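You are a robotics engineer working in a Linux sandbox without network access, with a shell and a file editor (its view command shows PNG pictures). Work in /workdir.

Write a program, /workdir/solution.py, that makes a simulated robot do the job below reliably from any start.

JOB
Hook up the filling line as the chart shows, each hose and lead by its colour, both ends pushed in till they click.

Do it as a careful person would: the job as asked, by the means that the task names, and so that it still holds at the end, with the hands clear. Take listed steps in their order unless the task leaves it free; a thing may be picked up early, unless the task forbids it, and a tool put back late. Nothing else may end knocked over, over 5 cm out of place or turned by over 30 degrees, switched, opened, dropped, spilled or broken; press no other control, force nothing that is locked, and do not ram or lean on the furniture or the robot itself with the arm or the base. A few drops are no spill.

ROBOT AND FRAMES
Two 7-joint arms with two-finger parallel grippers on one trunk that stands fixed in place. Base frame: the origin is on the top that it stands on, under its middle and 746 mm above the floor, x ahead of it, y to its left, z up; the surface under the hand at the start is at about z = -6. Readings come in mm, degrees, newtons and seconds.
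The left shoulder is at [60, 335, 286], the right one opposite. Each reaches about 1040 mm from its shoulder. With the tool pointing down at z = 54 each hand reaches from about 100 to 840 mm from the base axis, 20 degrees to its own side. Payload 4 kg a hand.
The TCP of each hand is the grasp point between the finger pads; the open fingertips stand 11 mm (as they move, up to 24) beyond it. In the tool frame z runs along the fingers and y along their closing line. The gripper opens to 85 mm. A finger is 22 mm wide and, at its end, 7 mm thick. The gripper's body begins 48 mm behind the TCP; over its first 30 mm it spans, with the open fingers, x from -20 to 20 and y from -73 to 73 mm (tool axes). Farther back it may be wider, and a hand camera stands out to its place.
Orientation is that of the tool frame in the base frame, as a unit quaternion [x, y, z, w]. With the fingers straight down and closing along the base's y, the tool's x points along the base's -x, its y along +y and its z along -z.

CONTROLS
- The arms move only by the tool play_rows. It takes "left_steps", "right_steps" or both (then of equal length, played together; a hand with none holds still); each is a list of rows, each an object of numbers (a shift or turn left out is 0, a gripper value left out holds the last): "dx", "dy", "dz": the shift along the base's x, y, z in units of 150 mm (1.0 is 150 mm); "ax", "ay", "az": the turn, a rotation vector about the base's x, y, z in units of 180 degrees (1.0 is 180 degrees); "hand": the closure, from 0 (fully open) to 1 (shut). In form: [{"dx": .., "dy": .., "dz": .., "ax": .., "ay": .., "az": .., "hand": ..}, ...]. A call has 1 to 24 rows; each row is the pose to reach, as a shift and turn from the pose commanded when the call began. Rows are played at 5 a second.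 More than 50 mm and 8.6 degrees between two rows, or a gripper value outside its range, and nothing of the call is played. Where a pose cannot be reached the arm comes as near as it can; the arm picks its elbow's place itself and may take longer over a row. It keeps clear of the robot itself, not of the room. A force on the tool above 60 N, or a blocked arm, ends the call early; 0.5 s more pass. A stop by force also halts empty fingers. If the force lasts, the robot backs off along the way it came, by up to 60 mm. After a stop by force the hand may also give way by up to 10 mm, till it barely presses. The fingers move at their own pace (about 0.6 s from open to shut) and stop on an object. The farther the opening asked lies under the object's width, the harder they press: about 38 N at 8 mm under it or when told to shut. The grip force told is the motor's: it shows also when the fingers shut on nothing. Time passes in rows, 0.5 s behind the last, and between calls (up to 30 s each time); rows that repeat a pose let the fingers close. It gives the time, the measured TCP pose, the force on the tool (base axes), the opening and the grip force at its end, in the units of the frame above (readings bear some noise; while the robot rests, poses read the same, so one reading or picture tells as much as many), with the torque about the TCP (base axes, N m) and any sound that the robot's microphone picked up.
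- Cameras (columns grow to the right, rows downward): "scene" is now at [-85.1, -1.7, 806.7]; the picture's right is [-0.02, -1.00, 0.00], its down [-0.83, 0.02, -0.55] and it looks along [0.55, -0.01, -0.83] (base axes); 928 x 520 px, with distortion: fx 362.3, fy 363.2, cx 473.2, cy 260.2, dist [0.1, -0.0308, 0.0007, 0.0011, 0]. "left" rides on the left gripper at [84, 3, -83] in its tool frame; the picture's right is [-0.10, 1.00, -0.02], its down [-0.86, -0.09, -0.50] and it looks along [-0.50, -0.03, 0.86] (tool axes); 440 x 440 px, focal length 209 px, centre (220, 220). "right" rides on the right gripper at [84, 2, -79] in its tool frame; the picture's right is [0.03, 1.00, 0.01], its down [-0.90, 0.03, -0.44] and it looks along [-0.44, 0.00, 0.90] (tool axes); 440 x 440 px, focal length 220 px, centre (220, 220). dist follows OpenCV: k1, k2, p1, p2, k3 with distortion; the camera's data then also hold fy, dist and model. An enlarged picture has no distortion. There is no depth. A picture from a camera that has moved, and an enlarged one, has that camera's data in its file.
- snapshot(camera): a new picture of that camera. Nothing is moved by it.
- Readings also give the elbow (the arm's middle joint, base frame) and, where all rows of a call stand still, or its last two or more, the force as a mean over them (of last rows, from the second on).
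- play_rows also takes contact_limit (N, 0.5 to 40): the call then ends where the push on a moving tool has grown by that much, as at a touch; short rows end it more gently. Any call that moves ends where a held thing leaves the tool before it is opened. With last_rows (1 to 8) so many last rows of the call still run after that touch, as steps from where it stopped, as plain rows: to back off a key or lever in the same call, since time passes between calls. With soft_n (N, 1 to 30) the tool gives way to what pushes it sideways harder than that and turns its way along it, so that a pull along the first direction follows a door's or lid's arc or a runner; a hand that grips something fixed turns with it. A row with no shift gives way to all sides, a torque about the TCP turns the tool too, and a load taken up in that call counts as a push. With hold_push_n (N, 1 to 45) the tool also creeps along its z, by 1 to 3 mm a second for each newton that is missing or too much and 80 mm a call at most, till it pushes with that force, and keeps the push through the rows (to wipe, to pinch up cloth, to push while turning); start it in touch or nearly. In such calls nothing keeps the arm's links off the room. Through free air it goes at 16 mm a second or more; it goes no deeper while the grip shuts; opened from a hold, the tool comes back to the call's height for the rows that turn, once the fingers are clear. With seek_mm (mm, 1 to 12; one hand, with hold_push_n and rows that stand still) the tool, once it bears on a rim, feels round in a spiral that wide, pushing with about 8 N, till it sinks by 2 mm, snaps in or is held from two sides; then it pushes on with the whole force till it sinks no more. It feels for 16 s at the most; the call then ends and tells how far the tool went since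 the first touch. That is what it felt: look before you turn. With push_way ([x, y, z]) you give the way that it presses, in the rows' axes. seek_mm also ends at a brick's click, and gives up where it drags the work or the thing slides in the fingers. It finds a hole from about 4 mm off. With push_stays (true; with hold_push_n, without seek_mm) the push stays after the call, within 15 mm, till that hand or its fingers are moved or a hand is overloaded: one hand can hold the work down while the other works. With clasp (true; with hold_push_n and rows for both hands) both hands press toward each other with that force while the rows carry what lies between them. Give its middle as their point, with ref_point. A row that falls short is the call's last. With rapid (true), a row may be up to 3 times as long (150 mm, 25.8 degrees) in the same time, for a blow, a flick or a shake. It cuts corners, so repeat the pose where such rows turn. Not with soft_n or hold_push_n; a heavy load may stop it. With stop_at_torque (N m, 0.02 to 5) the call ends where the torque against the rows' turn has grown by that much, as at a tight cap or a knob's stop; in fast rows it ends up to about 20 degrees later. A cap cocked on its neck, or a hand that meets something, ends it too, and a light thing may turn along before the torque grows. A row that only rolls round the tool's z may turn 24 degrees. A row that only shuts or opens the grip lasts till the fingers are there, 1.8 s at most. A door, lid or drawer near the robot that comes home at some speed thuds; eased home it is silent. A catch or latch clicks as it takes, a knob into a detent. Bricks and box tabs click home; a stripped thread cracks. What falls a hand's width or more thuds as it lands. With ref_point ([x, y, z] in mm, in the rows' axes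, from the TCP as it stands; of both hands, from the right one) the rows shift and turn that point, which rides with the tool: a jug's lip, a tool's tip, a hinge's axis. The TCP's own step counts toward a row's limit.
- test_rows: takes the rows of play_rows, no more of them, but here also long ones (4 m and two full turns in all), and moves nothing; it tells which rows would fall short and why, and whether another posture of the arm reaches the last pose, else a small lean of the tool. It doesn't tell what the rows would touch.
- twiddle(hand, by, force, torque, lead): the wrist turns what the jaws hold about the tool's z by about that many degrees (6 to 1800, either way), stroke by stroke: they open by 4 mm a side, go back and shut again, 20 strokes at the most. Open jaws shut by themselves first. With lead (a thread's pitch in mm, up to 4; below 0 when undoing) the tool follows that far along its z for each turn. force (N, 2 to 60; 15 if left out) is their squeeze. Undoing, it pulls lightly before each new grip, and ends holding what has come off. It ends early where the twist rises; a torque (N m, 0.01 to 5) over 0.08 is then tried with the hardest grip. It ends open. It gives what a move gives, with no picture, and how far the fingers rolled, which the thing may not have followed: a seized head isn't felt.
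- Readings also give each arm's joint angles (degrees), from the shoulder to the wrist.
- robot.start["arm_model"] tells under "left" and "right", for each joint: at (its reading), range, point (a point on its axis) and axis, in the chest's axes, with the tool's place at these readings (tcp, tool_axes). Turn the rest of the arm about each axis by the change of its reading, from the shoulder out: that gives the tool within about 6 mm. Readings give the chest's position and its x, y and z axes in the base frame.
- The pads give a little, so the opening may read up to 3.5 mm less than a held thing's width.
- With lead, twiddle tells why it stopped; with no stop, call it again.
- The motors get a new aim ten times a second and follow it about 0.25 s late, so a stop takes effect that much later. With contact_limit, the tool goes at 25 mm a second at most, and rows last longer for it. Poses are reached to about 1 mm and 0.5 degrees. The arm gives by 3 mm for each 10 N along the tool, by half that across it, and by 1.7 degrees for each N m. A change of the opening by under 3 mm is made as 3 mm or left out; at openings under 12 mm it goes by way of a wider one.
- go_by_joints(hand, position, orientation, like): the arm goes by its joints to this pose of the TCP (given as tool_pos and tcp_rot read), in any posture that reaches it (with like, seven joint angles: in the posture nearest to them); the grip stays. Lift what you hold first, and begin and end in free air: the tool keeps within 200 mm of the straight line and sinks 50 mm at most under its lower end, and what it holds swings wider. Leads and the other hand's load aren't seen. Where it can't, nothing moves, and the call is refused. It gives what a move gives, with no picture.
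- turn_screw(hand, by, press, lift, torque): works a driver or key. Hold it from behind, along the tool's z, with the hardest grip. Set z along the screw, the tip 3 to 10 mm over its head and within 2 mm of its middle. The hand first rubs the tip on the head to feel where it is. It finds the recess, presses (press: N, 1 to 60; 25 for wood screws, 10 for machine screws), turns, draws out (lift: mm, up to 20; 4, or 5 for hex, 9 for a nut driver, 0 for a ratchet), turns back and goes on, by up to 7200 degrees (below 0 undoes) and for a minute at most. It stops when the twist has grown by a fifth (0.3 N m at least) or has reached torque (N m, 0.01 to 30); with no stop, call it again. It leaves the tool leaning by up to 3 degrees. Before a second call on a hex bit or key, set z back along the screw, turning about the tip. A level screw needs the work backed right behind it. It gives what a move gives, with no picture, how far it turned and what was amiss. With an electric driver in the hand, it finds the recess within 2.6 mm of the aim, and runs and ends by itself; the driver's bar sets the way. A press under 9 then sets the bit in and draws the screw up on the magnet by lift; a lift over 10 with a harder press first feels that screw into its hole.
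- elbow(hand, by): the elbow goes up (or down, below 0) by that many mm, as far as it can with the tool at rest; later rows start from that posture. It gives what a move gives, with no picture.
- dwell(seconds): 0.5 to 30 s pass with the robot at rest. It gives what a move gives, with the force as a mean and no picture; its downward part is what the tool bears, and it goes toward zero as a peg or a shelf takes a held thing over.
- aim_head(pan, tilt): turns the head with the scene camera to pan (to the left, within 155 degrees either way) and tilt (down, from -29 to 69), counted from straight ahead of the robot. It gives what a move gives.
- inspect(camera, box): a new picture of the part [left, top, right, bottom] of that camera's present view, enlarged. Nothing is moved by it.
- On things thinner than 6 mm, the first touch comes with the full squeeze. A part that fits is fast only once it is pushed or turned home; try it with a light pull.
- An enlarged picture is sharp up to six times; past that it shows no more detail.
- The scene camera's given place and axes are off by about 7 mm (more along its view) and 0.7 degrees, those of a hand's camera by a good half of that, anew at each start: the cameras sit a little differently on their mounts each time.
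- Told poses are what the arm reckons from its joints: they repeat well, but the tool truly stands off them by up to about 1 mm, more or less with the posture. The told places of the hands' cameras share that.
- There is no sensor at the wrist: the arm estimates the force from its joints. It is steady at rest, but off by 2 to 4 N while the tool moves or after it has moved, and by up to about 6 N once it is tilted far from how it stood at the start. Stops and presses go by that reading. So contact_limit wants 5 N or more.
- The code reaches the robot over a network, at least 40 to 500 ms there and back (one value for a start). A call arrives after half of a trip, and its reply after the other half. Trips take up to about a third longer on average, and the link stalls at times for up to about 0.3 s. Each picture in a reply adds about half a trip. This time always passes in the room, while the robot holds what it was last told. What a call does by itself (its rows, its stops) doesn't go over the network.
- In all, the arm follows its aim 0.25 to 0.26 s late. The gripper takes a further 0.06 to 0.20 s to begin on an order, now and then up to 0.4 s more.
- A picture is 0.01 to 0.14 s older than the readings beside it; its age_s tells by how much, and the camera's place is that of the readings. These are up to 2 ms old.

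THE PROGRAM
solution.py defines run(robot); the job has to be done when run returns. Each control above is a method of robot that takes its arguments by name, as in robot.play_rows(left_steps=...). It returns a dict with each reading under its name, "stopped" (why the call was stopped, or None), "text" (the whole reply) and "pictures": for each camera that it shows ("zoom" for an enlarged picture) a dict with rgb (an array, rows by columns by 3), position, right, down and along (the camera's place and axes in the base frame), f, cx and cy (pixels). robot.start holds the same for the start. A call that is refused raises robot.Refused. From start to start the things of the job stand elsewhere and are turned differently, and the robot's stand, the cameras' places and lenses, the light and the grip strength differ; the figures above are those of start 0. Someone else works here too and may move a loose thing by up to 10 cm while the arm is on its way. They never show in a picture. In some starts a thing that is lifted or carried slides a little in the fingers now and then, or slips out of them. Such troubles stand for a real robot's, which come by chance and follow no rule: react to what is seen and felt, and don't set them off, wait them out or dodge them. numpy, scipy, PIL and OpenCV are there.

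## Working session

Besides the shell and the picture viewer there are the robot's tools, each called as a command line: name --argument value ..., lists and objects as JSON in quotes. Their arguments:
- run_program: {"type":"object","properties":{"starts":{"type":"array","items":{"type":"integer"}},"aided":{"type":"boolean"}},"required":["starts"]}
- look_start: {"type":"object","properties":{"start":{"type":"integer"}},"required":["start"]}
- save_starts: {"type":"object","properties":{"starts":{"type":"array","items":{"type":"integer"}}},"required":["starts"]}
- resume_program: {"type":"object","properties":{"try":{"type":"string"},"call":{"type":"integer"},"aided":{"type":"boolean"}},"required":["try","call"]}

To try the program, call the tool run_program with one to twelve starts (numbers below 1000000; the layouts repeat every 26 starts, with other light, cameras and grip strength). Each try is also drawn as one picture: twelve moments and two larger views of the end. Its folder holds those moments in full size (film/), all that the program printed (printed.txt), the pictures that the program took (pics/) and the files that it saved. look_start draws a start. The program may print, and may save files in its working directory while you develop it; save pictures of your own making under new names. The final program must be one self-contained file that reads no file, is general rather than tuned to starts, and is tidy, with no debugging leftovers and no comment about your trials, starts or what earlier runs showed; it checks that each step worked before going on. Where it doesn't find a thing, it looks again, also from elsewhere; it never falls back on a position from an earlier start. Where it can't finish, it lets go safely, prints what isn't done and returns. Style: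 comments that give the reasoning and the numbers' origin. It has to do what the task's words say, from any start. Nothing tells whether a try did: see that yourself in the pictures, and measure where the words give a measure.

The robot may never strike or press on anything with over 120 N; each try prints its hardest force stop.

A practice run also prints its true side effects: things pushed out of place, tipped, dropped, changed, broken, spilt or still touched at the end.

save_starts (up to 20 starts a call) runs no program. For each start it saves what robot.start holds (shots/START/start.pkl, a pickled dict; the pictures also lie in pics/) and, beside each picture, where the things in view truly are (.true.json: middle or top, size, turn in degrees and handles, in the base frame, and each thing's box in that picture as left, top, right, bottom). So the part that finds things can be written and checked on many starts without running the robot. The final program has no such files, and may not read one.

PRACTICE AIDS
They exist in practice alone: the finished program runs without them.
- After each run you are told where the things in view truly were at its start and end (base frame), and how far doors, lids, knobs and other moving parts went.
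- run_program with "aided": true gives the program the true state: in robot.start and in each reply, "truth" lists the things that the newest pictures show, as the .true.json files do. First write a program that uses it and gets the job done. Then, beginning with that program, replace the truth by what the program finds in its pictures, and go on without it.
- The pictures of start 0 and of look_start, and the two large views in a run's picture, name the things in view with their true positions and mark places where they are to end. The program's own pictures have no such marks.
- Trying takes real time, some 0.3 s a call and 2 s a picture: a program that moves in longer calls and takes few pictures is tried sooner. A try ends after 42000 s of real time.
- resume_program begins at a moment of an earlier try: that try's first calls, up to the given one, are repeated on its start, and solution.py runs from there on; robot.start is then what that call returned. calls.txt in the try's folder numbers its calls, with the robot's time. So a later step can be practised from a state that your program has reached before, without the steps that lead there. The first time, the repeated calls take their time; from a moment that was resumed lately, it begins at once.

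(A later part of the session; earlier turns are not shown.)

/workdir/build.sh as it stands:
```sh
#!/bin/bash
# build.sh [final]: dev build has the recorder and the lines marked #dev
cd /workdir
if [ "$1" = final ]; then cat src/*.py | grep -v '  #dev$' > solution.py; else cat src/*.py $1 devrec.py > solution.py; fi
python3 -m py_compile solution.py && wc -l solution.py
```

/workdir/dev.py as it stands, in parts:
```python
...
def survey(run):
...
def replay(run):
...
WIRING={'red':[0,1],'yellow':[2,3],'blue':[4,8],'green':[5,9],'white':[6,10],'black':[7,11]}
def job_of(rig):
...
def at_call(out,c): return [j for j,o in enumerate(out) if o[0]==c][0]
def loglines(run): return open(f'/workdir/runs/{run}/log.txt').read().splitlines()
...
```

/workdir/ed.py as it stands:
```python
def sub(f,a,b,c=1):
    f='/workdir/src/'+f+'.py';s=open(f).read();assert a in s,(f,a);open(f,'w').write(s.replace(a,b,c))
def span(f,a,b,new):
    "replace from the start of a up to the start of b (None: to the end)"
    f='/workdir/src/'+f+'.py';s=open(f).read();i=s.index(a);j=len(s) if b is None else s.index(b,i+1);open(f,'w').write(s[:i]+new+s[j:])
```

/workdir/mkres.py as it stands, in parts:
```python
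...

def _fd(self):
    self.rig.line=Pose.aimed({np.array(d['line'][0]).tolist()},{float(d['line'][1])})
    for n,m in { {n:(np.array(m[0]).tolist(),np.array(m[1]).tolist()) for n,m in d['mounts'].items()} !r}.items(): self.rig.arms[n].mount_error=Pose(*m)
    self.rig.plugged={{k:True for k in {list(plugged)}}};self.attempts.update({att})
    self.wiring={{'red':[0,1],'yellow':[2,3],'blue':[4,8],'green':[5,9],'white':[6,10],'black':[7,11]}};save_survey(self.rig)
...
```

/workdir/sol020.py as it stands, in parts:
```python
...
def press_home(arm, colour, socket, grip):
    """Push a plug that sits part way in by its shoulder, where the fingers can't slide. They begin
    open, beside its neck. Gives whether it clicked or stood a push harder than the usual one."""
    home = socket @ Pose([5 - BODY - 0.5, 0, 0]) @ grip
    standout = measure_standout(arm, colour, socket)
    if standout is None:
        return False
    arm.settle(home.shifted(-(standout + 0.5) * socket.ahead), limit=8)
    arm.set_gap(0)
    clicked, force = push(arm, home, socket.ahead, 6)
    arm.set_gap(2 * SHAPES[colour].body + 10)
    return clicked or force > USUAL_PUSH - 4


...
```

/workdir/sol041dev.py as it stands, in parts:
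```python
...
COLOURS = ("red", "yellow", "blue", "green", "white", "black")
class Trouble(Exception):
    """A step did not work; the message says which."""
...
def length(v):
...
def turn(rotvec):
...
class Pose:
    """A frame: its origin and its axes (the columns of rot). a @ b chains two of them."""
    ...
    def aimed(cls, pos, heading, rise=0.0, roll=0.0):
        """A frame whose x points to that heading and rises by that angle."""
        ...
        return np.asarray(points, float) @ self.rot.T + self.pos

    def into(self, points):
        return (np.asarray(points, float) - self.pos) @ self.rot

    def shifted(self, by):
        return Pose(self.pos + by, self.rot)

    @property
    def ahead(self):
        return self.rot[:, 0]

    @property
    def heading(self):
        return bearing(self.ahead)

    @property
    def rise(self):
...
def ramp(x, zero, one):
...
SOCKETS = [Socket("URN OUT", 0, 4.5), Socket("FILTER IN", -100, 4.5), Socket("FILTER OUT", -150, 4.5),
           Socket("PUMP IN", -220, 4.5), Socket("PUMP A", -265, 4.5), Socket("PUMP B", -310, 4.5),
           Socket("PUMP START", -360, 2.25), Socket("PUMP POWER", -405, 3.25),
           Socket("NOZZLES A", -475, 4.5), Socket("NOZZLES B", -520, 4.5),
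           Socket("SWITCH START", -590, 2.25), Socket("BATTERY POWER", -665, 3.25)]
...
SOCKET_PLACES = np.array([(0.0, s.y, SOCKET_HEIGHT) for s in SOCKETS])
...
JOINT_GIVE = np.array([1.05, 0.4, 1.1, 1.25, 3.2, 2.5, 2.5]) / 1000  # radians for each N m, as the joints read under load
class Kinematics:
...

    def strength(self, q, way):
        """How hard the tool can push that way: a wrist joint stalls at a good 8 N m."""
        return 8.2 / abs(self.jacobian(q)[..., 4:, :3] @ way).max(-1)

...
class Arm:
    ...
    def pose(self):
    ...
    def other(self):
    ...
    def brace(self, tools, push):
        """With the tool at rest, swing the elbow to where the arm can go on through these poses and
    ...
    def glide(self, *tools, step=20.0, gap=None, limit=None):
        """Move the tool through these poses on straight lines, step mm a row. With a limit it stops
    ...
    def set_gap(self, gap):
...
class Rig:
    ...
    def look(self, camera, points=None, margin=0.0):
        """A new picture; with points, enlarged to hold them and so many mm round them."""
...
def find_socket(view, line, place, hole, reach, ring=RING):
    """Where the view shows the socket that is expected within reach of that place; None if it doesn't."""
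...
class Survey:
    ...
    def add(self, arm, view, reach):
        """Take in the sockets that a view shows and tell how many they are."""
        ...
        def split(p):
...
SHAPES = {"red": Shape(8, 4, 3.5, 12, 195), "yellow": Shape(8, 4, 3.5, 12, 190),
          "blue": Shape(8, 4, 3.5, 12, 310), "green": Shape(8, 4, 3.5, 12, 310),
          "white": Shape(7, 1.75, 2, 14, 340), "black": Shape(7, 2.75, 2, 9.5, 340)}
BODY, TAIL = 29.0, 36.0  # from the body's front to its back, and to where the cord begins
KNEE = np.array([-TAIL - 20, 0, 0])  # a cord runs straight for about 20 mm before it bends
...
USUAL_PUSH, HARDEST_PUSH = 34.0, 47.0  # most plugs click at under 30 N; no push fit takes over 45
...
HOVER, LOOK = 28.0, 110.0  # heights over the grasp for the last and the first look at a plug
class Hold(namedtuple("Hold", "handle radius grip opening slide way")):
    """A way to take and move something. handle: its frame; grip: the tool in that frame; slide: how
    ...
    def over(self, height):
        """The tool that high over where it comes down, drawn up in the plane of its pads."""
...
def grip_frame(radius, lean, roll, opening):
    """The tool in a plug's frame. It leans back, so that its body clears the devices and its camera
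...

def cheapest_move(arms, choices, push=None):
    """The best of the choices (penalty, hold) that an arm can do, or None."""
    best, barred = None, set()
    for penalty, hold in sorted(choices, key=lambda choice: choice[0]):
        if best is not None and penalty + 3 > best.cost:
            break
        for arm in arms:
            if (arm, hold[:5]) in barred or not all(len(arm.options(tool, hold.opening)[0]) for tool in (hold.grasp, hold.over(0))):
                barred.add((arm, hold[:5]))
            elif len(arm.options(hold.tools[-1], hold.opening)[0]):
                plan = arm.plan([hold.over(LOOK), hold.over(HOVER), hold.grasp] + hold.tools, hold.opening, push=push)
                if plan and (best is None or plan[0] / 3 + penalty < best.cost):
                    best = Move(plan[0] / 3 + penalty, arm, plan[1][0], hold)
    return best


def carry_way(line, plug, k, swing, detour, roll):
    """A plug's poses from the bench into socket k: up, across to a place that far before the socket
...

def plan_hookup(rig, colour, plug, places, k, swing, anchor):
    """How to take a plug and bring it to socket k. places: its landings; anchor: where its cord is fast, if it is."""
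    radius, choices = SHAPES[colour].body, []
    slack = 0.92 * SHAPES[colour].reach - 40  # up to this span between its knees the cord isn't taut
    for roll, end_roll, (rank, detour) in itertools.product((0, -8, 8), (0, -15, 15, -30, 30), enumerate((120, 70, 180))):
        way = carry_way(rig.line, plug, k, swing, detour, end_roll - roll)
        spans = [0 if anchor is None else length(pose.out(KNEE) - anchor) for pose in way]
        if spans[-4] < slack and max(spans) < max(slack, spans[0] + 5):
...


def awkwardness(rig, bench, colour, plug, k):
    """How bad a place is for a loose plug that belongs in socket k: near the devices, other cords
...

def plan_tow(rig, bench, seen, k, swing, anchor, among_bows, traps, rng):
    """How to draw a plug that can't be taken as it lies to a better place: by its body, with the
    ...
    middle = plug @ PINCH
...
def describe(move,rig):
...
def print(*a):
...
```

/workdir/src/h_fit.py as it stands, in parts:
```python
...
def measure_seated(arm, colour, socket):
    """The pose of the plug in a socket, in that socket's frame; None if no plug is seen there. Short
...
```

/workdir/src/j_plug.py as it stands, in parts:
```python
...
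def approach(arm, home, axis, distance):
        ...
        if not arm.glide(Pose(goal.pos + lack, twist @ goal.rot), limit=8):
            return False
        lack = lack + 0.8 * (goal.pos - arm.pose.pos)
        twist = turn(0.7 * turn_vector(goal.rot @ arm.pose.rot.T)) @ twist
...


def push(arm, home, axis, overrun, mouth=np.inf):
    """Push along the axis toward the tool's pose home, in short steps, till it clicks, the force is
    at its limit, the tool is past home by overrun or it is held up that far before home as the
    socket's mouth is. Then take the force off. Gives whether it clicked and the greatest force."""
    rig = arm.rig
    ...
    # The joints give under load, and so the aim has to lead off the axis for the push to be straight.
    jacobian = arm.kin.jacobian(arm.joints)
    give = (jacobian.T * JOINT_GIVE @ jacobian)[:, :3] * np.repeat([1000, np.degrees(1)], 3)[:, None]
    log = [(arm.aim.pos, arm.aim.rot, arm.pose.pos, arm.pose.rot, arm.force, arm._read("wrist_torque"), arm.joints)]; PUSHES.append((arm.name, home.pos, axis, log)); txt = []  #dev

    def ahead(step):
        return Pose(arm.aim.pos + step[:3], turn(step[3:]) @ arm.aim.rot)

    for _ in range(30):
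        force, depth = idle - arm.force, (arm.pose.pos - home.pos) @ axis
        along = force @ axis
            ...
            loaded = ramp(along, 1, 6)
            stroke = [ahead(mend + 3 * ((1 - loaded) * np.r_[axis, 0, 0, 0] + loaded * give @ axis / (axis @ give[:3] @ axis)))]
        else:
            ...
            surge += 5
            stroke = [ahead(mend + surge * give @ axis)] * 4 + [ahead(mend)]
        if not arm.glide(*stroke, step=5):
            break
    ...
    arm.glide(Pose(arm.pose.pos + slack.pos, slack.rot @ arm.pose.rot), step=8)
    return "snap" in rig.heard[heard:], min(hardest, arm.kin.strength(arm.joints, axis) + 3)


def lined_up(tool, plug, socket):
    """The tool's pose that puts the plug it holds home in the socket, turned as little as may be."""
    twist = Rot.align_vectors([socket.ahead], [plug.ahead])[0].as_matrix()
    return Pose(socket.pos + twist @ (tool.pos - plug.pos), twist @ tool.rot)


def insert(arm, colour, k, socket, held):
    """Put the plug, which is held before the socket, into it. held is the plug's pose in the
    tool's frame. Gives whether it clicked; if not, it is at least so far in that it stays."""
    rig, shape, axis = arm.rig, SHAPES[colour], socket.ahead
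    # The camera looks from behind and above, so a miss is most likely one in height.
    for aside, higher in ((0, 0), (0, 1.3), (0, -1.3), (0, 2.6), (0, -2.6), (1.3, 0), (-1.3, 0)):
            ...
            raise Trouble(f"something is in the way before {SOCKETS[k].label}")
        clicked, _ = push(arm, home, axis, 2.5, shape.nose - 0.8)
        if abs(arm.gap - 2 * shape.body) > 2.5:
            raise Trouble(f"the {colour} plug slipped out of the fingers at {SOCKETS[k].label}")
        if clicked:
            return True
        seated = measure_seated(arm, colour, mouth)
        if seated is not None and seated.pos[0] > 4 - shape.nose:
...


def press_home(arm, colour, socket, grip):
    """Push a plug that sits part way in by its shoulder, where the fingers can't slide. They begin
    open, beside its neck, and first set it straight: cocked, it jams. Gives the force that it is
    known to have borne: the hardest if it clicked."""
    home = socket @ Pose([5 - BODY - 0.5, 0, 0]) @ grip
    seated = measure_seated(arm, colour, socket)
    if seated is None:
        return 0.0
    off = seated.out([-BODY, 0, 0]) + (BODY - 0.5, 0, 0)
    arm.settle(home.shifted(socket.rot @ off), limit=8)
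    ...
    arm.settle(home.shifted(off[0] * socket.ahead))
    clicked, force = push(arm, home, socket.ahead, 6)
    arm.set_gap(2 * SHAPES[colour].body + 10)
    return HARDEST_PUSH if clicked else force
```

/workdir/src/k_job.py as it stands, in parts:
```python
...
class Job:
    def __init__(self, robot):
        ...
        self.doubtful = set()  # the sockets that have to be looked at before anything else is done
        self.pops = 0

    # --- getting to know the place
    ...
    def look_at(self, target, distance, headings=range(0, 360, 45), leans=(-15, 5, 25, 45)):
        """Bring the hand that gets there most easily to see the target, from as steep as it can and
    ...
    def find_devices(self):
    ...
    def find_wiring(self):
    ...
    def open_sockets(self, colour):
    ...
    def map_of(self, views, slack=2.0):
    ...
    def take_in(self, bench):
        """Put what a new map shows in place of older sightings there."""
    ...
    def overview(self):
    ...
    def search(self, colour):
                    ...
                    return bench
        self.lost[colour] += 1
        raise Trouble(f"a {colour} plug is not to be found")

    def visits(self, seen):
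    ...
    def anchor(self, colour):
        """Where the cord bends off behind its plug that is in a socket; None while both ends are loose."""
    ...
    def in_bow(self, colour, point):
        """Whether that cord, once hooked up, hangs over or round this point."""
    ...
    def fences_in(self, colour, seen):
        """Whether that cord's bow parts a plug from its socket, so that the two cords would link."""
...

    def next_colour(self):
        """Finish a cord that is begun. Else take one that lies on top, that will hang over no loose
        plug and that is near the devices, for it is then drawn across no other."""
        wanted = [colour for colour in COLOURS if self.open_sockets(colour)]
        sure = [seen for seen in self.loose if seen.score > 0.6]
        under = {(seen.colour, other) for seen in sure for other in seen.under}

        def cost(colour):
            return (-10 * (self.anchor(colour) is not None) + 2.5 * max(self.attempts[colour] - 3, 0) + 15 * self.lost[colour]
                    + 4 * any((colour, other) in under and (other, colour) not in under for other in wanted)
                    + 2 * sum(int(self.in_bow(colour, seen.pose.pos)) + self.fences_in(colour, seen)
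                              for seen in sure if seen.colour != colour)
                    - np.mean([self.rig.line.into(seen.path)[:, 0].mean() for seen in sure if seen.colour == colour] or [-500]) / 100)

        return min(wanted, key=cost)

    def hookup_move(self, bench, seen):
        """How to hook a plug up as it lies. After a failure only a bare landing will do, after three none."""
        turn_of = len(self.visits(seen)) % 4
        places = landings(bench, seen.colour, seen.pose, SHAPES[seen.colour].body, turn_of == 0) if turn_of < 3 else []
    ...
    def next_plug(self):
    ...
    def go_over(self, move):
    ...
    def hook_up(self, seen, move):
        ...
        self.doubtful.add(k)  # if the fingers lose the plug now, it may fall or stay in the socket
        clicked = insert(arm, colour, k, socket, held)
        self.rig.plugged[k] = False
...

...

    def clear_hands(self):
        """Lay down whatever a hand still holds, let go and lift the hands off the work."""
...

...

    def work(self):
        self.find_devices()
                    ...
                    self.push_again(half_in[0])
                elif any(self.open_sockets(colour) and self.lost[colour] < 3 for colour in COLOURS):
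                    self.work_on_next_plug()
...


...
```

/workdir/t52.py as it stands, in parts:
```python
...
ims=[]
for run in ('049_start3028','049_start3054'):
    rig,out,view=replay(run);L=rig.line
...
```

```bash
cd /workdir && cp -r src src049 && python3 - <<'E'
from ed import *
# --- the arm's give, shared by push and pull
sub('d_kin','''    def strength(self, q, way):''','''    def give(self, q):
        """How far the tool shifts (mm) and turns (degrees) for a newton along each axis: (6, 3)."""
        jacobian = self.jacobian(q)
        return (jacobian.T * JOINT_GIVE @ jacobian)[:, :3] * np.repeat([1000, np.degrees(1)], 3)[:, None]

    def strength(self, q, way):''')
sub('a_head','''    @property
    def ahead(self):''','''    def stepped(self, step):
        """Shifted by the first three numbers and turned by the last three."""
        return Pose(self.pos + step[:3], turn(step[3:]) @ self.rot)

    @property
    def ahead(self):''')
sub('j_plug','''Gives whether it clicked and the greatest force."""''','''Gives whether it clicked."""''')
sub('j_plug','''    jacobian = arm.kin.jacobian(arm.joints)
    give = (jacobian.T * JOINT_GIVE @ jacobian)[:, :3] * np.repeat([1000, np.degrees(1)], 3)[:, None]
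''','''    give = arm.kin.give(arm.joints)
''')
sub('j_plug','''
    def ahead(step):
        return Pose(arm.aim.pos + step[:3], turn(step[3:]) @ arm.aim.rot)

''','')
sub('j_plug','''stroke = [ahead(mend + 3 * ((1 - loaded) * np.r_[axis, 0, 0, 0] + loaded * give @ axis / (axis @ give[:3] @ axis)))]''',
 '''stroke = [3 * ((1 - loaded) * np.r_[axis, 0, 0, 0] + loaded * give @ axis / (axis @ give[:3] @ axis))]''')
sub('j_plug','''stroke = [ahead(mend + surge * give @ axis)] * 4 + [ahead(mend)]
        if not arm.glide(*stroke, step=5):''','''stroke = [surge * give @ axis] * 4 + [np.zeros(6)]
        if not arm.glide(*(arm.aim.stepped(mend + step) for step in stroke), step=5):''')
sub('j_plug','''    return "snap" in rig.heard[heard:], min(hardest, arm.kin.strength(arm.joints, axis) + 3)
''','''    return "snap" in rig.heard[heard:]


def pull(arm, axis):
    """Draw the plug in the fingers back along the axis, ever harder. Gives whether it came loose."""
    start, aim, give = arm.pose.pos, arm.aim, arm.kin.give(arm.joints)
    for force in np.arange(9, HARDEST_PUSH, 3):
        if not arm.glide(aim.stepped(-force * give @ axis), step=5):
            break
        if (start - arm.pose.pos) @ axis > 7:  # while it holds, plug and pads yield by 4 mm at most
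            return True
    arm.glide(aim, step=8)
    return False
''')
sub('j_plug','''        clicked, _ = push(arm, home, axis, 2.5, shape.nose - 0.8)
        if abs(arm.gap - 2 * shape.body) > 2.5:
            raise Trouble(f"the {colour} plug slipped out of the fingers at {SOCKETS[k].label}")
        if clicked:
            return True
''','''        if push(arm, home, axis, 2.5, shape.nose - 0.8):
            return True
        if abs(arm.gap - 2 * shape.body) > 2.5:
            raise Trouble(f"the {colour} plug slipped out of the fingers at {SOCKETS[k].label}")
''')
sub('j_plug','''cocked, it jams. Gives the force that it is
    known to have borne: the hardest if it clicked."""''','''cocked, it jams. Gives whether it clicked."""''')
sub('j_plug','''        return 0.0
''','''        return False
''')
sub('j_plug','''    clicked, force = push(''','''    clicked = push(''')
sub('j_plug','''    return HARDEST_PUSH if clicked else force''','''    return clicked''')
E
cat runs/051_*/printed.txt | cut -c1-330
```

```text
1 left 41 41.0 9>0.0:8 12>-0.1:11 15>-0.1:14 18>-0.1:16 21>-0.2:19 24>-0.2:21 27>-0.8:23 30>-2.8:21 33>-19.2:1 16.3 pop None
4 right 49 40.8 9>0.0:6 12>-0.1:10 15>-0.1:12 18>-0.1:14 21>-0.1:16 24>-0.2:19 27>-0.2:21 30>-0.3:24 33>-0.3:26 36>-1.6:26 39>-7.8:11 42>-21.1:1 16.0 pop None
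10 right 53 40.6 9>-0.1:7 12>-1.4:9 15>-2.5:9 18>-4.7:5 21>-8.1:3 24>-9.0:4 27>-10.8:4 14.1 pop None
7 right 48 41.1 9>-0.1:9 12>-0.1:10 15>-0.1:15 18>-0.2:16 21>-2.0:15 24>-3.3:17 27>-14.7:1 14.1 pop None
```

```bash
cd /workdir && python3 - <<'E'
from ed import *
sub('j_plug','''    for force in np.arange(9, HARDEST_PUSH, 3):
''','''    for force in range(9, 55, 3):  # friction takes a fifth of it, and no plug holds more than 40 N
''')
sub('i_move','''    slack = 0.92 * SHAPES[colour].reach - 40  # up to this span between its knees the cord isn't taut
''','''    slack = slack_span(colour)
''')
sub('i_move','''def plan_hookup(''','''def slack_span(colour):
    """Up to this span between its two knees a cord isn't taut."""
    return 0.92 * SHAPES[colour].reach - 40


def plan_hookup(''')
sub('i_move','''def plan_tow(''','''def plan_withdrawal(rig, bench, colour, k, swing, anchor):
    """How to take the plug out of socket k and lay it down in the open: by a way in, gone backward.
    If the cord's other end isn't fast at an anchor, the plug goes far enough to draw that out too."""
    shape, places, choices = SHAPES[colour], [], []
    for x, y in itertools.product(range(-120, -400, -60), range(-420, 421, 60)):
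        place = rig.line @ Pose.aimed([x, SOCKETS[k].y + y, shape.body + 3], -swing)
        if anchor is None or length(place.out(KNEE) - anchor) < slack_span(colour):
            too_near = 25 * ramp(np.hypot(x, y), shape.reach + 180, 120) * (anchor is None)
            places.append((awkwardness(rig, bench, colour, place, k) + too_near, place))
    for cost, place in sorted(places, key=lambda entry: entry[0])[:12]:
        for penalty, roll, grip in socket_grips(shape.body):
            seated, *way = carry_way(rig.line, place, k, swing, 70, roll)[::-1]
            choices.append((cost + penalty, Hold(seated, shape.body, grip, 2 * shape.body + 10, 0, way + [place])))
    return cheapest_move(rig.arms.values(), choices)


def plan_tow(''')
sub('i_move','''def cheapest_move(''','''def socket_grips(radius):
    """The ways to take a plug that sits in a socket, as (penalty, roll about the plug, grip)."""
    return [(lean / 5 + abs(roll) / 7, roll, grip_frame(radius, lean, 0, 0)) for lean in (10, 20) for roll in (0, -15, 15, -30, 30)]


def cheapest_move(''')
sub('k_job','''        self.pops = 0
''','''        self.clicked = set()  # the sockets whose present plug was heard to click
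        self.pops = 0
''')
sub('k_job','''        self.lost[colour] += 1
''','''        self.lost[colour] += 1
        self.doubtful.update(self.open_sockets(colour))
''')
span('k_job','''    def next_colour(self):''','''        return min(wanted, key=cost)''','''    def next_colour(self):
        """Finish a cord that is begun, but first any that lies across its loose end, or the two would
        link. Else take one that lies on top, that will hang over no loose plug and that is near the
        devices, for it is then drawn across no other."""
        wanted = [colour for colour in COLOURS if self.open_sockets(colour)]
        begun = [colour for colour in wanted if self.anchor(colour) is not None]
        sure = [seen for seen in self.loose if seen.score > 0.6]
        under = {(seen.colour, other) for seen in sure for other in seen.under}
        across = {other for seen in sure for other, distance in seen.under.items()
                  if seen.colour in begun and distance < 100 and (other, seen.colour) not in under}

        def cost(colour):
            return (-10 * (colour in begun) - 10 * (colour in across) + 2.5 * max(self.attempts[colour] - 3, 0) + 15 * self.lost[colour]
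                    + 4 * any((colour, other) in under and (other, colour) not in under for other in wanted)
                    + 2 * sum(int(self.in_bow(colour, seen.pose.pos)) + self.fences_in(colour, seen)
                              for seen in sure if seen.colour != colour)
                    - np.mean([self.rig.line.into(seen.path)[:, 0].mean() for seen in sure if seen.colour == colour] or [-500]) / 100)

''')
span('k_job','''        clicked = insert(arm, colour, k, socket, held)''','''    def clear_hands(self):''','''        if insert(arm, colour, k, socket, held):
            self.clicked.add(k)
        self.rig.plugged[k] = False
        arm.set_gap(2 * hold.radius + 10)
        self.judge(arm, k)

    # --- plugs that sit in their sockets

    def colour_of(self, k):
        return next(colour for colour in COLOURS if k in self.wiring[colour])

    def judge(self, arm, k):
        """Note what a hand sees in a socket: nothing, a plug that stands out, or one that is home.
        Short of its click it stands out by only 3 mm, and the camera errs by up to 2, so no plug
        counts as home that wasn't heard to click."""
        socket = self.survey.socket(k)
        self.doubtful.discard(k)
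        seated = measure_seated(arm, self.colour_of(k), socket)
        if seated is not None:
            self.rig.plugged[k] = k in self.clicked and seated.pos[0] > -2.5
        elif find_socket(self.rig.look(arm.name, socket.pos, 20), self.rig.line, socket.pos, SOCKETS[k].hole, 5) is None:
            self.rig.plugged[k] = k in self.clicked
        else:
            self.rig.plugged.pop(k, None)
            self.clicked.discard(k)
        print("  JUDGE", SOCKETS[k].label, self.rig.plugged.get(k))  #dev

    def check_sockets(self, numbers):
        for k in sorted(numbers):
            arm = self.look_at(self.survey.socket(k).out([-15, 0, 0]), 200, (0, -25, 25, -50, 50), (10, 20, 35))
            self.doubtful.discard(k)
            if arm is not None:
                self.judge(arm, k)

    def reach_in(self, k, move):
        """Bring the open fingers beside the plug in a socket, in a posture that is strong there."""
        if move is None:
            raise Trouble(f"no hand reaches {SOCKETS[k].label}")
        print("  REACH", move.arm.name, SOCKETS[k].label, describe(move, self.rig), self.rig.line.into(move.hold.way[-1].pos).round())  #dev
        self.go_over(move)
        down = [move.hold.over(HOVER), move.hold.grasp]
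        move.arm.brace(down, HARDEST_PUSH * self.rig.line.ahead)
        if not move.arm.glide(*down, gap=move.hold.opening, limit=8):
            raise Trouble(f"the hand met something at {SOCKETS[k].label}")

    def push_again(self, k):
        """Go back to a plug that sits in its socket but isn't home."""
        colour, socket = self.colour_of(k), self.survey.socket(k)
        radius, choices = SHAPES[colour].body, []
        for penalty, roll, grip in socket_grips(radius):
            neck = socket @ Pose.aimed([-BODY, 0, 0], 0, 0, roll)
            choices.append((penalty, Hold(neck, radius, grip, 2 * radius + 10, 0, [neck @ Pose([10, 0, 0])])))
        del self.rig.plugged[k]  # so that it is no obstacle to the hand
        self.doubtful.add(k)
        move = cheapest_move(self.arms, choices, HARDEST_PUSH * socket.ahead)
        self.reach_in(k, move)
        if press_home(move.arm, colour, socket, move.hold.grasp):
            self.clicked.add(k)
        self.judge(move.arm, k)

    def take_out(self, k):
        """Pull a plug out and lay it down, for a fresh start: where something keeps it from clicking,
        or to draw its cord's other end out of a corner."""
        colour, axis = self.colour_of(k), self.rig.line.ahead
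        bench = self.overview()
        del self.rig.plugged[k]
        self.doubtful.add(k)
        move = plan_withdrawal(self.rig, bench, colour, k, -90 if k == self.wiring[colour][0] else 90, self.anchor(colour))
        self.reach_in(k, move)
        move.arm.set_gap(0)
        if abs(move.arm.gap - 2 * SHAPES[colour].body) > 2.5:
            raise Trouble(f"the fingers did not close on the plug in {SOCKETS[k].label}")
        self.clicked.discard(k)
        came = pull(move.arm, axis)
        self.pops = self.rig.heard.count("pop")
        if not came:
            raise Trouble(f"the plug does not come out of {SOCKETS[k].label}")
        self.attempts[colour] = self.lost[colour] = 0
        self.loose = [seen for seen in self.loose if seen.colour != colour]
        self.visited = [visit for visit in self.visited if visit[0] != colour]
        self.last_seen[colour] = move.hold.way[-1].pos
        move.arm.glide(*move.hold.tools, limit=10)

''')
span('k_job','''    def work(self):''','''                elif any(self.open_sockets(colour) and self.lost''','''    def stranded(self, k):
        """Whether the other end of the cord in this socket can't be found or can't be taken."""
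        colour = self.colour_of(k)
        return self.open_sockets(colour) and (self.lost[colour] >= 2 or self.attempts[colour] >= 9)

    def work(self):
        self.find_devices()
        self.find_wiring()
        pushes, restarts = [0] * len(SOCKETS), [0] * len(SOCKETS)
        for _ in range(80):  # twelve plugs, and room for mishaps
            half_in = [k for k, home in self.rig.plugged.items() if not home]
            to_push = [k for k in half_in if pushes[k] < 2 * (restarts[k] + 1)]
            to_pull = [k for k in self.rig.plugged if (k in half_in or self.stranded(k)) and restarts[k] < 3]
            if self.rig.heard.count("pop") > self.pops:  # a plug has come out somewhere
                self.pops = self.rig.heard.count("pop")
                self.doubtful.update(self.rig.plugged)
            try:
                if self.doubtful:
                    self.check_sockets(self.doubtful)
                elif to_push:
                    pushes[to_push[0]] += 1
                    self.push_again(to_push[0])
                elif to_pull:
                    restarts[to_pull[0]] += 1
                    self.take_out(to_pull[0])
''')
sub('j_plug','''def press_home(arm, colour, socket, grip):
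    """Push a plug that sits part way in by its shoulder, where the fingers can't slide. They begin
    open, beside its neck, and first set it straight: cocked, it jams. Gives whether it clicked."""
    home = socket @ Pose([5 - BODY - 0.5, 0, 0]) @ grip
''','''def press_home(arm, colour, socket, beside):
    """Push a plug that sits part way in by its shoulder, where the fingers can't slide. They begin open,
    beside its neck and 5 mm behind its body, and first set it straight: cocked, it jams. Gives whether it clicked."""
    home = beside.shifted(4.5 * socket.ahead)
''')
sub('k_job','''    def clear_hands(self):''','''    # --- the course of the work

    def clear_hands(self):''')
E
sed -i 's/self.rig.plugged={{k:True for k in {list(plugged)}}};/self.rig.plugged={{k:True for k in {list(plugged)}}};self.clicked=set(self.rig.plugged);exec({(sys.argv[4] if len(sys.argv)>4 else "")!r});/' mkres.py
./build.sh && python3 t14.py && cat > t54.py <<'E'
import dev
from dev import *
dev.print=lambda *a:print(*a);dev.save_map=lambda *a:0
class REC: log=[]
dev.REC=REC
for run,c,pl in (('049_start3028',443,list(range(4,12))+[1]),('049_start3054',550,list(range(4,12))+[1]),('040_start6007',358,list(range(4,12))+[1]),('041_start6021',448,list(range(4,12))+[2])):
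    rig,out,view=replay(run);J=job_of(rig);rig.plugged={k:True for k in pl};j=at_call(out,c);m=J.map_of([view(j-1),view(j)],4);J.take_in(m);J.overview=lambda:m;J.next_plug()
for run in ('049_start3028','049_start6020','049_start6006'):
    rig,out,view=replay(run);J=job_of(rig);c=int([l for l in loglines(run) if l.startswith('NEXT')][-1].split()[-1]);j=at_call(out,c);m=J.map_of([view(j-1),view(j)],4)
    for k in (0,2,3,8,11):
      for both in (0,1):
        col=J.colour_of(k);rig.plugged={i:True for i in range(12) if i!=k and (both or i not in WIRING[col])};t=time.time()
        mv=plan_withdrawal(rig,m,col,k,-90 if k==WIRING[col][0] else 90,J.anchor(col))
        print(run,k,both,mv and (mv.arm.name,round(mv.cost),(rig.line.into(mv.hold.way[-1].pos)-SOCKET_PLACES[k]).round()),round(time.time()-t,1))
E
python3 t54.py
```

```text
2138 solution.py
NEXT black [(7, [-91.0, -370.0], 'left')] call -1
NEXT black [(7, [-91.0, -370.0], 'left')] call -1
NEXT black [(18, [-91.0, -370.0], 'left')] call -1
NEXT black [(8, [-97.0, -352.0], 'left')] call -1
0 at [ -99. -350.    7.] h90 lean 10 roll 0 endroll 0 open 26 slide 0 cost 4.7 to [ -70. -405.] True
1 at [ -99. -350.    7.] h90 lean 10 roll 0 endroll 0 open 20 slide 0 cost 5.7 to [ -70. -405.] True
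2 at [ -99. -350.    7.] h90 lean 10 roll 0 endroll 0 open 20 slide 14 cost 7.6 to [ -70. -405.] True
3 None True
  tow (7, 'at [ -99. -350.    7.] h90 lean 0 roll 0 endroll 0 open 20 slide -14 cost 7.1 to [-176. -405.]')
4 at [ -99. -350.    7.] h90 lean 10 roll 0 endroll 0 open 20 slide -26 cost 8.7 to [ -70. -405.] True
NEXT yellow [(15, [-190.0, -163.0], 'left'), (16, [-148.0, 92.0], 'left')] call -1
NEXT yellow [(14, [-197.0, -162.0], 'left'), (16, [-153.0, 93.0], 'left')] call -1
NEXT yellow [(15, [-209.0, -178.0], 'left'), (18, [-138.0, 70.0], 'right')] call -1
NEXT yellow [(19, [-203.0, -253.0], 'right')] call -1
049_start3028 0 0 ('left', 7, array([-240., -300.,  -35.])) 0.9
049_start3028 0 1 ('left', 6, array([-120.,   60.,  -35.])) 0.9
049_start3028 2 0 ('left', 6, array([-120.,  360.,  -35.])) 1.1
049_start3028 2 1 ('left', 6, array([-120.,   -0.,  -35.])) 0.5
049_start3028 3 0 ('right', 6, array([-120., -420.,  -35.])) 1.3
049_start3028 3 1 ('left', 5, array([-180.,    0.,  -35.])) 0.7
049_start3028 8 0 ('right', 7, array([-240., -420.,  -35.])) 1.0
049_start3028 8 1 ('right', 6, array([-120.,  -60.,  -35.])) 1.2
049_start3028 11 0 ('right', 12, array([-240.,  420.,  -36.])) 2.5
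049_start3028 11 1 ('right', 7, array([-120.,    0.,  -36.])) 1.0
049_start6020 0 0 ('right', 11, array([-300., -360.,  -35.])) 1.4
049_start6020 0 1 ('right', 16, array([-120.,  -60.,  -35.])) 0.4
049_start6020 2 0 ('right', 6, array([-300., -240.,  -35.])) 1.5
049_start6020 2 1 ('right', 6, array([-180.,   -0.,  -35.])) 0.4
049_start6020 3 0 ('right', 6, array([-180., -360.,  -35.])) 2.1
049_start6020 3 1 ('right', 6, array([-120.,  -60.,  -35.])) 0.2
049_start6020 8 0 ('right', 8, array([-360., -420.,  -35.])) 0.4
049_start6020 8 1 ('right', 5, array([-180.,  120.,  -35.])) 0.3
049_start6020 11 0 ('left', 8, array([-300.,  420.,  -36.])) 1.9
049_start6020 11 1 ('right', 6, array([-180.,  180.,  -36.])) 2.1
049_start6006 0 0 ('right', 11, array([-300., -300.,  -35.])) 1.8
049_start6006 0 1 ('right', 16, array([-120.,  -60.,  -35.])) 0.4
049_start6006 2 0 ('right', 5, array([-360., -120.,  -35.])) 1.5
049_start6006 2 1 ('right', 6, array([-180.,    0.,  -35.])) 0.3
049_start6006 3 0 ('right', 6, array([-180., -360.,  -35.])) 1.9
049_start6006 3 1 ('right', 7, array([-120.,  -60.,  -35.])) 0.2
049_start6006 8 0 ('right', 7, array([-360., -420.,  -35.])) 0.4
049_start6006 8 1 ('right', 5, array([-240.,  120.,  -35.])) 0.6
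049_start6006 11 0 ('left', 8, array([-300.,  420.,  -36.])) 1.8
049_start6006 11 1 ('right', 6, array([-180.,  180.,  -36.])) 1.8
```

```bash
cd /workdir && python3 - <<'E'
from ed import *
span('i_move','def plan_withdrawal(','def plan_tow(','''def plan_withdrawal(rig, bench, colour, k, anchor):
    """How to take the plug out of socket k and lay it down in the open: by a way in, gone backward.
    If the cord's other end isn't fast at an anchor, the plug goes far enough to draw that out too."""
    shape, places, choices = SHAPES[colour], [], []
    for x, y in itertools.product(range(-120, -400, -60), range(-420, 421, 60)):
        leftward = y if anchor is None else SOCKETS[k].y - rig.line.into(anchor)[1]  # it turns away from its cord
        heading = 90 if leftward > 0 else -90
        place = rig.line @ Pose.aimed([x, SOCKETS[k].y + y, shape.body + 3], heading)
        cost = awkwardness(rig, bench, colour, place, k)
        if anchor is None:
            drawn_out = -x * (1 - (shape.reach + TAIL) / np.hypot(x, y))
            places.append((cost + 25 * ramp(drawn_out, 120, 0), place, heading))
        elif length(place.out(KNEE) - anchor) < slack_span(colour):
            places.append((cost, place, heading))
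    for cost, place, heading in sorted(places, key=lambda entry: entry[0])[:12]:
        for penalty, roll, grip in socket_grips(shape.body):
            seated, *way = carry_way(rig.line, place, k, -heading, 70, roll)[::-1]
            choices.append((cost + penalty, Hold(seated, shape.body, grip, 2 * shape.body + 10, 0, way + [place])))
    return cheapest_move(rig.arms.values(), choices)


''')
sub('k_job','k, -90 if k == self.wiring[colour][0] else 90, self.anchor(colour))','k, self.anchor(colour))')
E
sed -i 's/k,-90 if k==WIRING\[col\]\[0\] else 90,/k,/;s/for both in (0,1)/for both in (0,)/' t54.py; python3 t54.py | tail -15; python3 mkres.py 049_start3028 "[0,1,2,4,5,6,7,8,9,10,11]" "{}" "self.lost['yellow']=2"; sed -n 508,514p runs/049_start3028/calls.txt | cut -c1-120; grep -n -E "NEXT|HOOK|TOW|JUDGE|Trying|AGAIN" runs/049_start3054/log.txt | cut -c1-120 | sed -n 16,32p
```

```text
049_start3028 0 0 ('left', 5, array([-300., -240.,  -35.])) 0.4
049_start3028 2 0 ('left', 7, array([-360., -120.,  -35.])) 0.6
049_start3028 3 0 ('right', 6, array([-300.,  240.,  -35.])) 0.5
049_start3028 8 0 ('right', 12, array([-300.,  420.,  -35.])) 1.7
049_start3028 11 0 ('right', 25, array([-180.,  420.,  -36.])) 0.9
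049_start6020 0 0 ('right', 11, array([-240., -420.,  -35.])) 0.7
049_start6020 2 0 ('right', 6, array([-300., -300.,  -35.])) 1.3
049_start6020 3 0 ('left', 5, array([-360.,   60.,  -35.])) 1.9
049_start6020 8 0 ('left', 6, array([-360.,  420.,  -35.])) 0.5
049_start6020 11 0 ('left', 7, array([-360.,  420.,  -36.])) 0.5
049_start6006 0 0 ('right', 12, array([-300., -420.,  -35.])) 0.5
049_start6006 2 0 ('right', 6, array([-300., -300.,  -35.])) 1.1
049_start6006 3 0 ('left', 5, array([-360.,   60.,  -35.])) 1.7
049_start6006 8 0 ('left', 6, array([-360.,  420.,  -35.])) 0.5
049_start6006 11 0 ('left', 7, array([-360.,  420.,  -36.])) 0.5
2157 solution.py
508 943.0 s play_rows
509 943.1 s inspect
510 950.6 s play_rows
511 952.9 s go_by_joints
512 955.1 s go_by_joints
513 955.3 s inspect
514 955.5 s inspect
63:  TOW right r 7 at [ -46. -513.    7.] h75 lean 35 roll -10 endroll -10 open 20 slide 0 cost 9.9 to [-204. -515.] []
67:Trying again, since a finger came down on something beside the white cord.
69:NEXT white [(30, [-56.0, -550.0], None), (32, [-229.0, -222.0], 'right')] call 245
71:  TOW right r 7 at [ -46. -514.    7.] h76 lean 35 roll -10 endroll -10 open 20 slide -14 cost 11.8 to [-186. -441.] 
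78:NEXT white [(20, [-130.0, -547.0], 'right'), (17, [-232.0, -224.0], 'right')] call 267
80:  HOOK right PUMP START swing -175 at [-234. -214.    7.] h175 lean 10 roll 0 endroll 0 open 26 slide 0 cost 5.0 to [
90:  JUDGE PUMP START True
92:NEXT white [(6, [-99.0, -638.0], 'right')] call 303
94:  HOOK right SWITCH START swing 60 at [ -97. -632.    7.] h-60 lean 10 roll 0 endroll 0 open 26 slide 0 cost 4.7 to [
105:  JUDGE SWITCH START False
107:  AGAIN right SWITCH START at [ -29. -590.   46.] h-0 lean 10 roll 0 endroll 0 open 24 slide 0 cost 3.3 to [ -19. -5
113:  JUDGE SWITCH START False
115:  AGAIN right SWITCH START at [ -29. -590.   46.] h-0 lean 10 roll 0 endroll 0 open 24 slide 0 cost 3.0 to [ -19. -5
121:  JUDGE SWITCH START False
123:  AGAIN right SWITCH START at [ -29. -590.   46.] h-0 lean 10 roll 0 endroll 0 open 24 slide 0 cost 3.0 to [ -19. -5
129:  JUDGE SWITCH START True
131:NEXT blue [(9, [-353.0, -360.0], 'left'), (29, [-273.0, 14.0], 'right')] call 434
```

resume_program --try "049_start3028" --call 512

```text
start 3028: the program ran to its end; ended at 1232 s after 157 calls; force stops 0; side effects: none; picture: runs/052_start3028/film.png
truly, at the start (base frame, mm): red hose middle [382.0, 65.0, -2.0]; red coupler middle [322.0, 167.0, 1.0], turned -149.0 degrees; red coupler middle [418.0, -49.0, 1.0], turned 11.0 degrees; yellow hose middle [347.0, 104.0, 2.0]; yellow coupler middle [356.0, 218.0, 1.0], turned 178.0 degrees; yellow coupler middle [351.0, -11.0, 1.0], turned 1.0 degrees; blue hose middle [178.0, -39.0, -3.0]; blue coupler middle [215.0, 138.0, 1.0], turned -1.0 degrees; blue coupler middle [136.0, -214.0, 1.0], turned 145.0 degrees; green hose middle [303.0, -541.0, -3.0]; green coupler middle [357.0, -370.0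, 1.0], turned 172.0 degrees; green coupler middle [214.0, -695.0, 1.0], turned -32.0 degrees; white lead middle [391.0, -229.0, -4.0]; white plug middle [268.0, -93.0, 0.0], turned -107.0 degrees; white plug middle [429.0, -409.0, 0.0], turned -16.0 degrees; black lead middle [276.0, -298.0, -4.0]
truly, at the end (base frame, mm): red hose middle [415.0, 67.0, 33.0]; red coupler middle [480.0, 123.0, 39.0], turned -92.0 degrees; red coupler middle [478.0, 23.0, 39.0], turned 104.0 degrees; yellow hose middle [416.0, -63.0, 27.0]; yellow coupler middle [477.0, -97.0, 39.0], turned -90.0 degrees; yellow coupler middle [478.0, -27.0, 39.0], turned -91.0 degrees; blue hose middle [392.0, -250.0, 29.0]; blue coupler middle [476.0, -141.0, 39.0], turned 90.0 degrees; blue coupler middle [473.0, -351.0, 39.0], turned 89.0 degrees; green hose middle [393.0, -284.0, 22.0]; green coupler middle [475.0, -187.0, 39.0], turned 61.0 degrees; green coupler middle [471.0, -396.0, 39.0], turned 89.0 degrees; white lead middle [391.0, -336.0, 25.0]; white plug middle [475.0, -237.0, 39.0], turned 89.0 degrees; white plug middle [471.0, -466.0, 39.0], turned 89.0 degrees; black lead middle [380.0, -406.0, 21.0]
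Trying again, since the yellow plug has shifted too far in the fingers.
All twelve ends are home as the chart shows.
```

```bash
cd /workdir && head -60 runs/052_start3028/log.txt | cut -c1-200; rm -f v/a.png; python3 - <<'E'
import cv2,glob,numpy as np
fs=sorted(glob.glob('/workdir/runs/052_start3028/map*.jpg'));print(fs)
ims=[cv2.imread(f)[0:360,150:550] for f in fs][:8]
ims+= [np.zeros_like(ims[0])]*(-len(ims)%4)
cv2.imwrite('/workdir/v/a.png',cv2.resize(np.vstack([np.hstack(ims[i:i+4]) for i in range(0,len(ims),4)]),None,fx=0.7,fy=0.7,interpolation=cv2.INTER_AREA))
E
```

```text
  REACH left FILTER OUT at [   0. -150.   46.] h0 lean 10 roll 0 endroll 0 open 26 slide 0 cost 6.5 to [-257. -243.] [-360. -270.   11.]
  STOP 20 None pop
  rise left [-360. -250.   29.] [  0.   0. 100.]
  disc [-0.   0.8  0.4] 0.89
  standout [-1.8 -0.8  0. ] h-0.5 r0.0 0.13
  standout [ 1.4 -1.2  0.6] h2.0 r-6.0 0.15
  JUDGE FILTER OUT None
NEXT yellow [(8, [-265.0, -138.0], 'left'), (10, [-374.0, -293.0], 'left')] call 31
  lying yellow [224.4  -2.3   6.2] h9.3 r4.4 5.2 0.99
  HOOK left FILTER OUT swing -11 at [-263. -129.    8.] h11 lean 5 roll 8 endroll 0 open 22 slide 0 cost 10.7 to [-120. -150.]
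  lying yellow [224.3  -1.9   4. ] h9.4 r2.2 3.0 0.79
  took left gap 16.0 grip 41.0 off [-0.02  0.42  0.18]
  held [ 3.2 -0.3  0.8] h0.1 r1.1 0.53
  held [-0.1 -0.1  3.1] h-0.2 r5.0 1.0
  hole [-0.    0.31  0.42]
Trying again, since the yellow plug has shifted too far in the fingers.
  rise left [-122. -150.   29.] [  0.   0. 100.]
  disc [0.  0.  0.4] 0.89
  standout [-2.  -0.6 -0. ] h-0.6 r-0.0 0.11
  standout [ 2.1 -1.2  0.5] h3.9 r-6.0 0.15
  JUDGE FILTER OUT None
NEXT yellow [(18, [-292.0, -262.0], 'left'), (4, [-104.0, -162.0], 'left')] call 55
  lying yellow [383.  -28.3   6.5] h-4.6 r5.1 5.4 0.99
  HOOK left FILTER OUT swing 4 at [-104. -153.    8.] h-4 lean 10 roll 0 endroll 0 open 28 slide 0 cost 1.1 to [-120. -150.]
  lying yellow [380.9 -28.1   4. ] h-4.8 r-0.8 3.0 0.65
  took left gap 16.3 grip 40.7 off [ 0.02  0.28 -0.02]
  held [ 3.1 -0.1  0.8] h-0.0 r0.2 0.47
  held [ 0.1 -0.2  3.2] h-0.1 r5.7 1.0
  hole [0.   0.19 0.3 ]
  push cap 41 [-0.1 -0.3] -15.0:0 -12.2:1 -10.5:2 -10.2:6 -9.5:10 -8.8:15 -5.8:14 -5.5:19 -5.2:23 -3.4:24 -0.3:26! [0.  0.6]
  disc [0.  0.2 0.6] 0.82
  standout [-0.   0.1  0.4] h0.1 r0.7 0.99
  JUDGE FILTER OUT True
  rise left [ -19. -150.   64.] [-51.   1. 100.]
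NEXT yellow [(8, [-218.0, -228.0], 'left')] call 89
  lying yellow [273.7 -90.7  -0.8] h-163.1 r-11.2 -1.8 0.32
  lying yellow [274.8 -89.6  -4.8] h-155.4 r-2.5 -5.8 0.21
  lying yellow [279.8 -90.2   5.5] h-175.8 r-36.4 4.5 0.94
  HOOK left PUMP IN swing 175 at [-210. -217.    8.] h-175 lean 10 roll 0 endroll 0 open 28 slide 0 cost 5.5 to [ -70. -220.]
  lying yellow [278.6 -89.5   6.2] h-175.9 r-36.7 5.2 1.0
  took left gap 16.3 grip 41.1 off [ 0.36 -0.47 -0.15]
  held [-1.6 -0.5  1.1] h-0.4 r1.1 0.97
  hole [-0.    0.27  0.45]
  push cap 30 [0.2 0.6] -15.2:0 -12.2:-0 -9.5:3 -8.5:8 -7.7:11 -5.6:10 -5.2:14 -4.5:16 -4.1:19 -4.0:22 -2.9:26 -0.3:26! [-0.1 -0.5]
  disc [0.  0.4 0.8] 0.88
  standout [0.1 0.1 0.3] h0.3 r0.4 0.99
  JUDGE PUMP IN True
  rise left [ -17. -220.   63.] [-53.   1. 100.]
  disc [-0.  -0.2  0. ] 0.88
  standout [-0.   0.1  0.1] h0.9 r0.1 0.96
  JUDGE URN OUT True
  disc [0.  0.4 0.2] 0.89
  standout [-0.  -0.1  0.3] h0.3 r0.6 1.0
  JUDGE FILTER IN True
  disc [0.  0.2 0.2] 0.88
  standout [0.1 0.2 0.2] h0.5 r0.3 0.98
  JUDGE FILTER OUT True
  disc [0.  0.2 1.4] 0.9
  standout [ 0.2 -0.1  0.2] h0.1 r0.4 0.99
  JUDGE PUMP IN True
['/workdir/runs/052_start3028/map005.jpg', '/workdir/runs/052_start3028/map031.jpg', '/workdir/runs/052_start3028/map034.jpg', '/workdir/runs/052_start3028/map055.jpg', '/workdir/runs/052_start3028/map058.jpg', '/workdir/runs/052_start3028/map089.jpg', '/workdir/runs/052_start3028/map097.jpg']
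```

View /workdir/v/a.png

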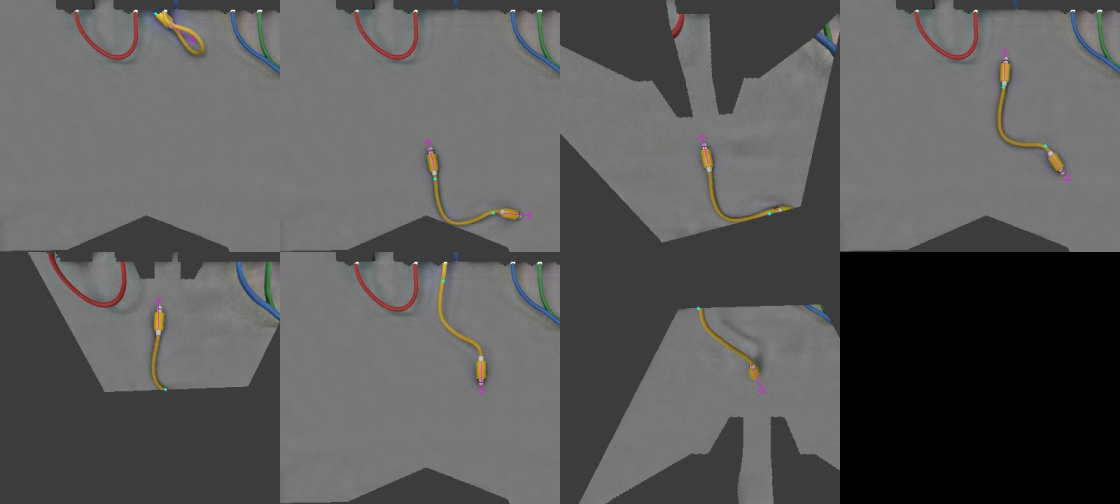

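```bash
cd /workdir && grep -E "JUDGE" runs/049_start3054/log.txt | head -7; sed -n 330,350p runs/049_start3054/calls.txt | cut -c1-60 | tr '\n' ';'; python3 mkres.py 049_start3054 "[5,9,7,11,6]" "{}" "self.rig.plugged[10]=False"
```

```text
  JUDGE PUMP B True
  JUDGE NOZZLES B False
  JUDGE NOZZLES B True
  JUDGE PUMP POWER True
  JUDGE BATTERY POWER True
  JUDGE PUMP START True
  JUDGE SWITCH START False
330 636.6 s play_rows;331 637.6 s play_rows;332 638.6 s play_rows;333 639.5 s play_rows;334 640.5 s play_rows;335 641.4 s play_rows;336 642.4 s play_rows;337 644.1 s play_rows;338 646.1 s play_rows;339 648.3 s play_rows;340 650.6 s play_rows;341 653.2 s play_rows;342 654.8 s play_rows;343 655.0 s inspect;344 656.7 s play_rows;345 657.0 s inspect;346 664.5 s play_rows;347 666.4 s go_by_joints;348 671.6 s play_rows;349 671.9 s inspect;350 673.0 s play_rows;2157 solution.py
```

resume_program --try "049_start3054" --call 346

```text
start 3054: the program ran to its end; ended at 1345 s after 391 calls; force stops 0; side effects: none; picture: runs/053_start3054/film.png
truly, at the start (base frame, mm): red hose middle [382.0, 65.0, -2.0]; red coupler middle [322.0, 167.0, 1.0], turned -149.0 degrees; red coupler middle [418.0, -49.0, 1.0], turned 11.0 degrees; yellow hose middle [347.0, 104.0, 2.0]; yellow coupler middle [356.0, 218.0, 1.0], turned 178.0 degrees; yellow coupler middle [351.0, -11.0, 1.0], turned 1.0 degrees; blue hose middle [178.0, -39.0, -3.0]; blue coupler middle [215.0, 138.0, 1.0], turned -1.0 degrees; blue coupler middle [136.0, -214.0, 1.0], turned 145.0 degrees; green hose middle [303.0, -540.0, -3.0]; green coupler middle [357.0, -369.0, 1.0], turned 172.0 degrees; white lead middle [391.0, -229.0, -4.0]; white plug middle [268.0, -93.0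, 0.0], turned -107.0 degrees; white plug middle [429.0, -409.0, 0.0], turned -16.0 degrees; black lead middle [276.0, -298.0, -4.0]; black plug middle [377.0, -142.0, 0.0], turned 126.0 degrees
truly, at the end (base frame, mm): red hose middle [415.0, 68.0, 34.0]; red coupler middle [480.0, 124.0, 39.0], turned 96.0 degrees; red coupler middle [478.0, 24.0, 39.0], turned 96.0 degrees; yellow hose middle [413.0, -59.0, 38.0]; yellow coupler middle [478.0, -26.0, 39.0], turned 89.0 degrees; yellow coupler middle [477.0, -96.0, 39.0], turned 89.0 degrees; blue hose middle [392.0, -251.0, 29.0]; blue coupler middle [476.0, -141.0, 39.0], turned 89.0 degrees; blue coupler middle [473.0, -351.0, 39.0], turned 89.0 degrees; green hose middle [393.0, -285.0, 21.0]; green coupler middle [475.0, -187.0, 38.0], turned 39.0 degrees; green coupler middle [472.0, -396.0, 39.0], turned 171.0 degrees; white lead middle [388.0, -346.0, 24.0]; white plug middle [475.0, -236.0, 39.0], turned 88.0 degrees; white plug middle [472.0, -466.0, 39.0], turned -81.0 degrees; black lead middle [389.0, -422.0, 35.0]
All twelve ends are home as the chart shows.
```

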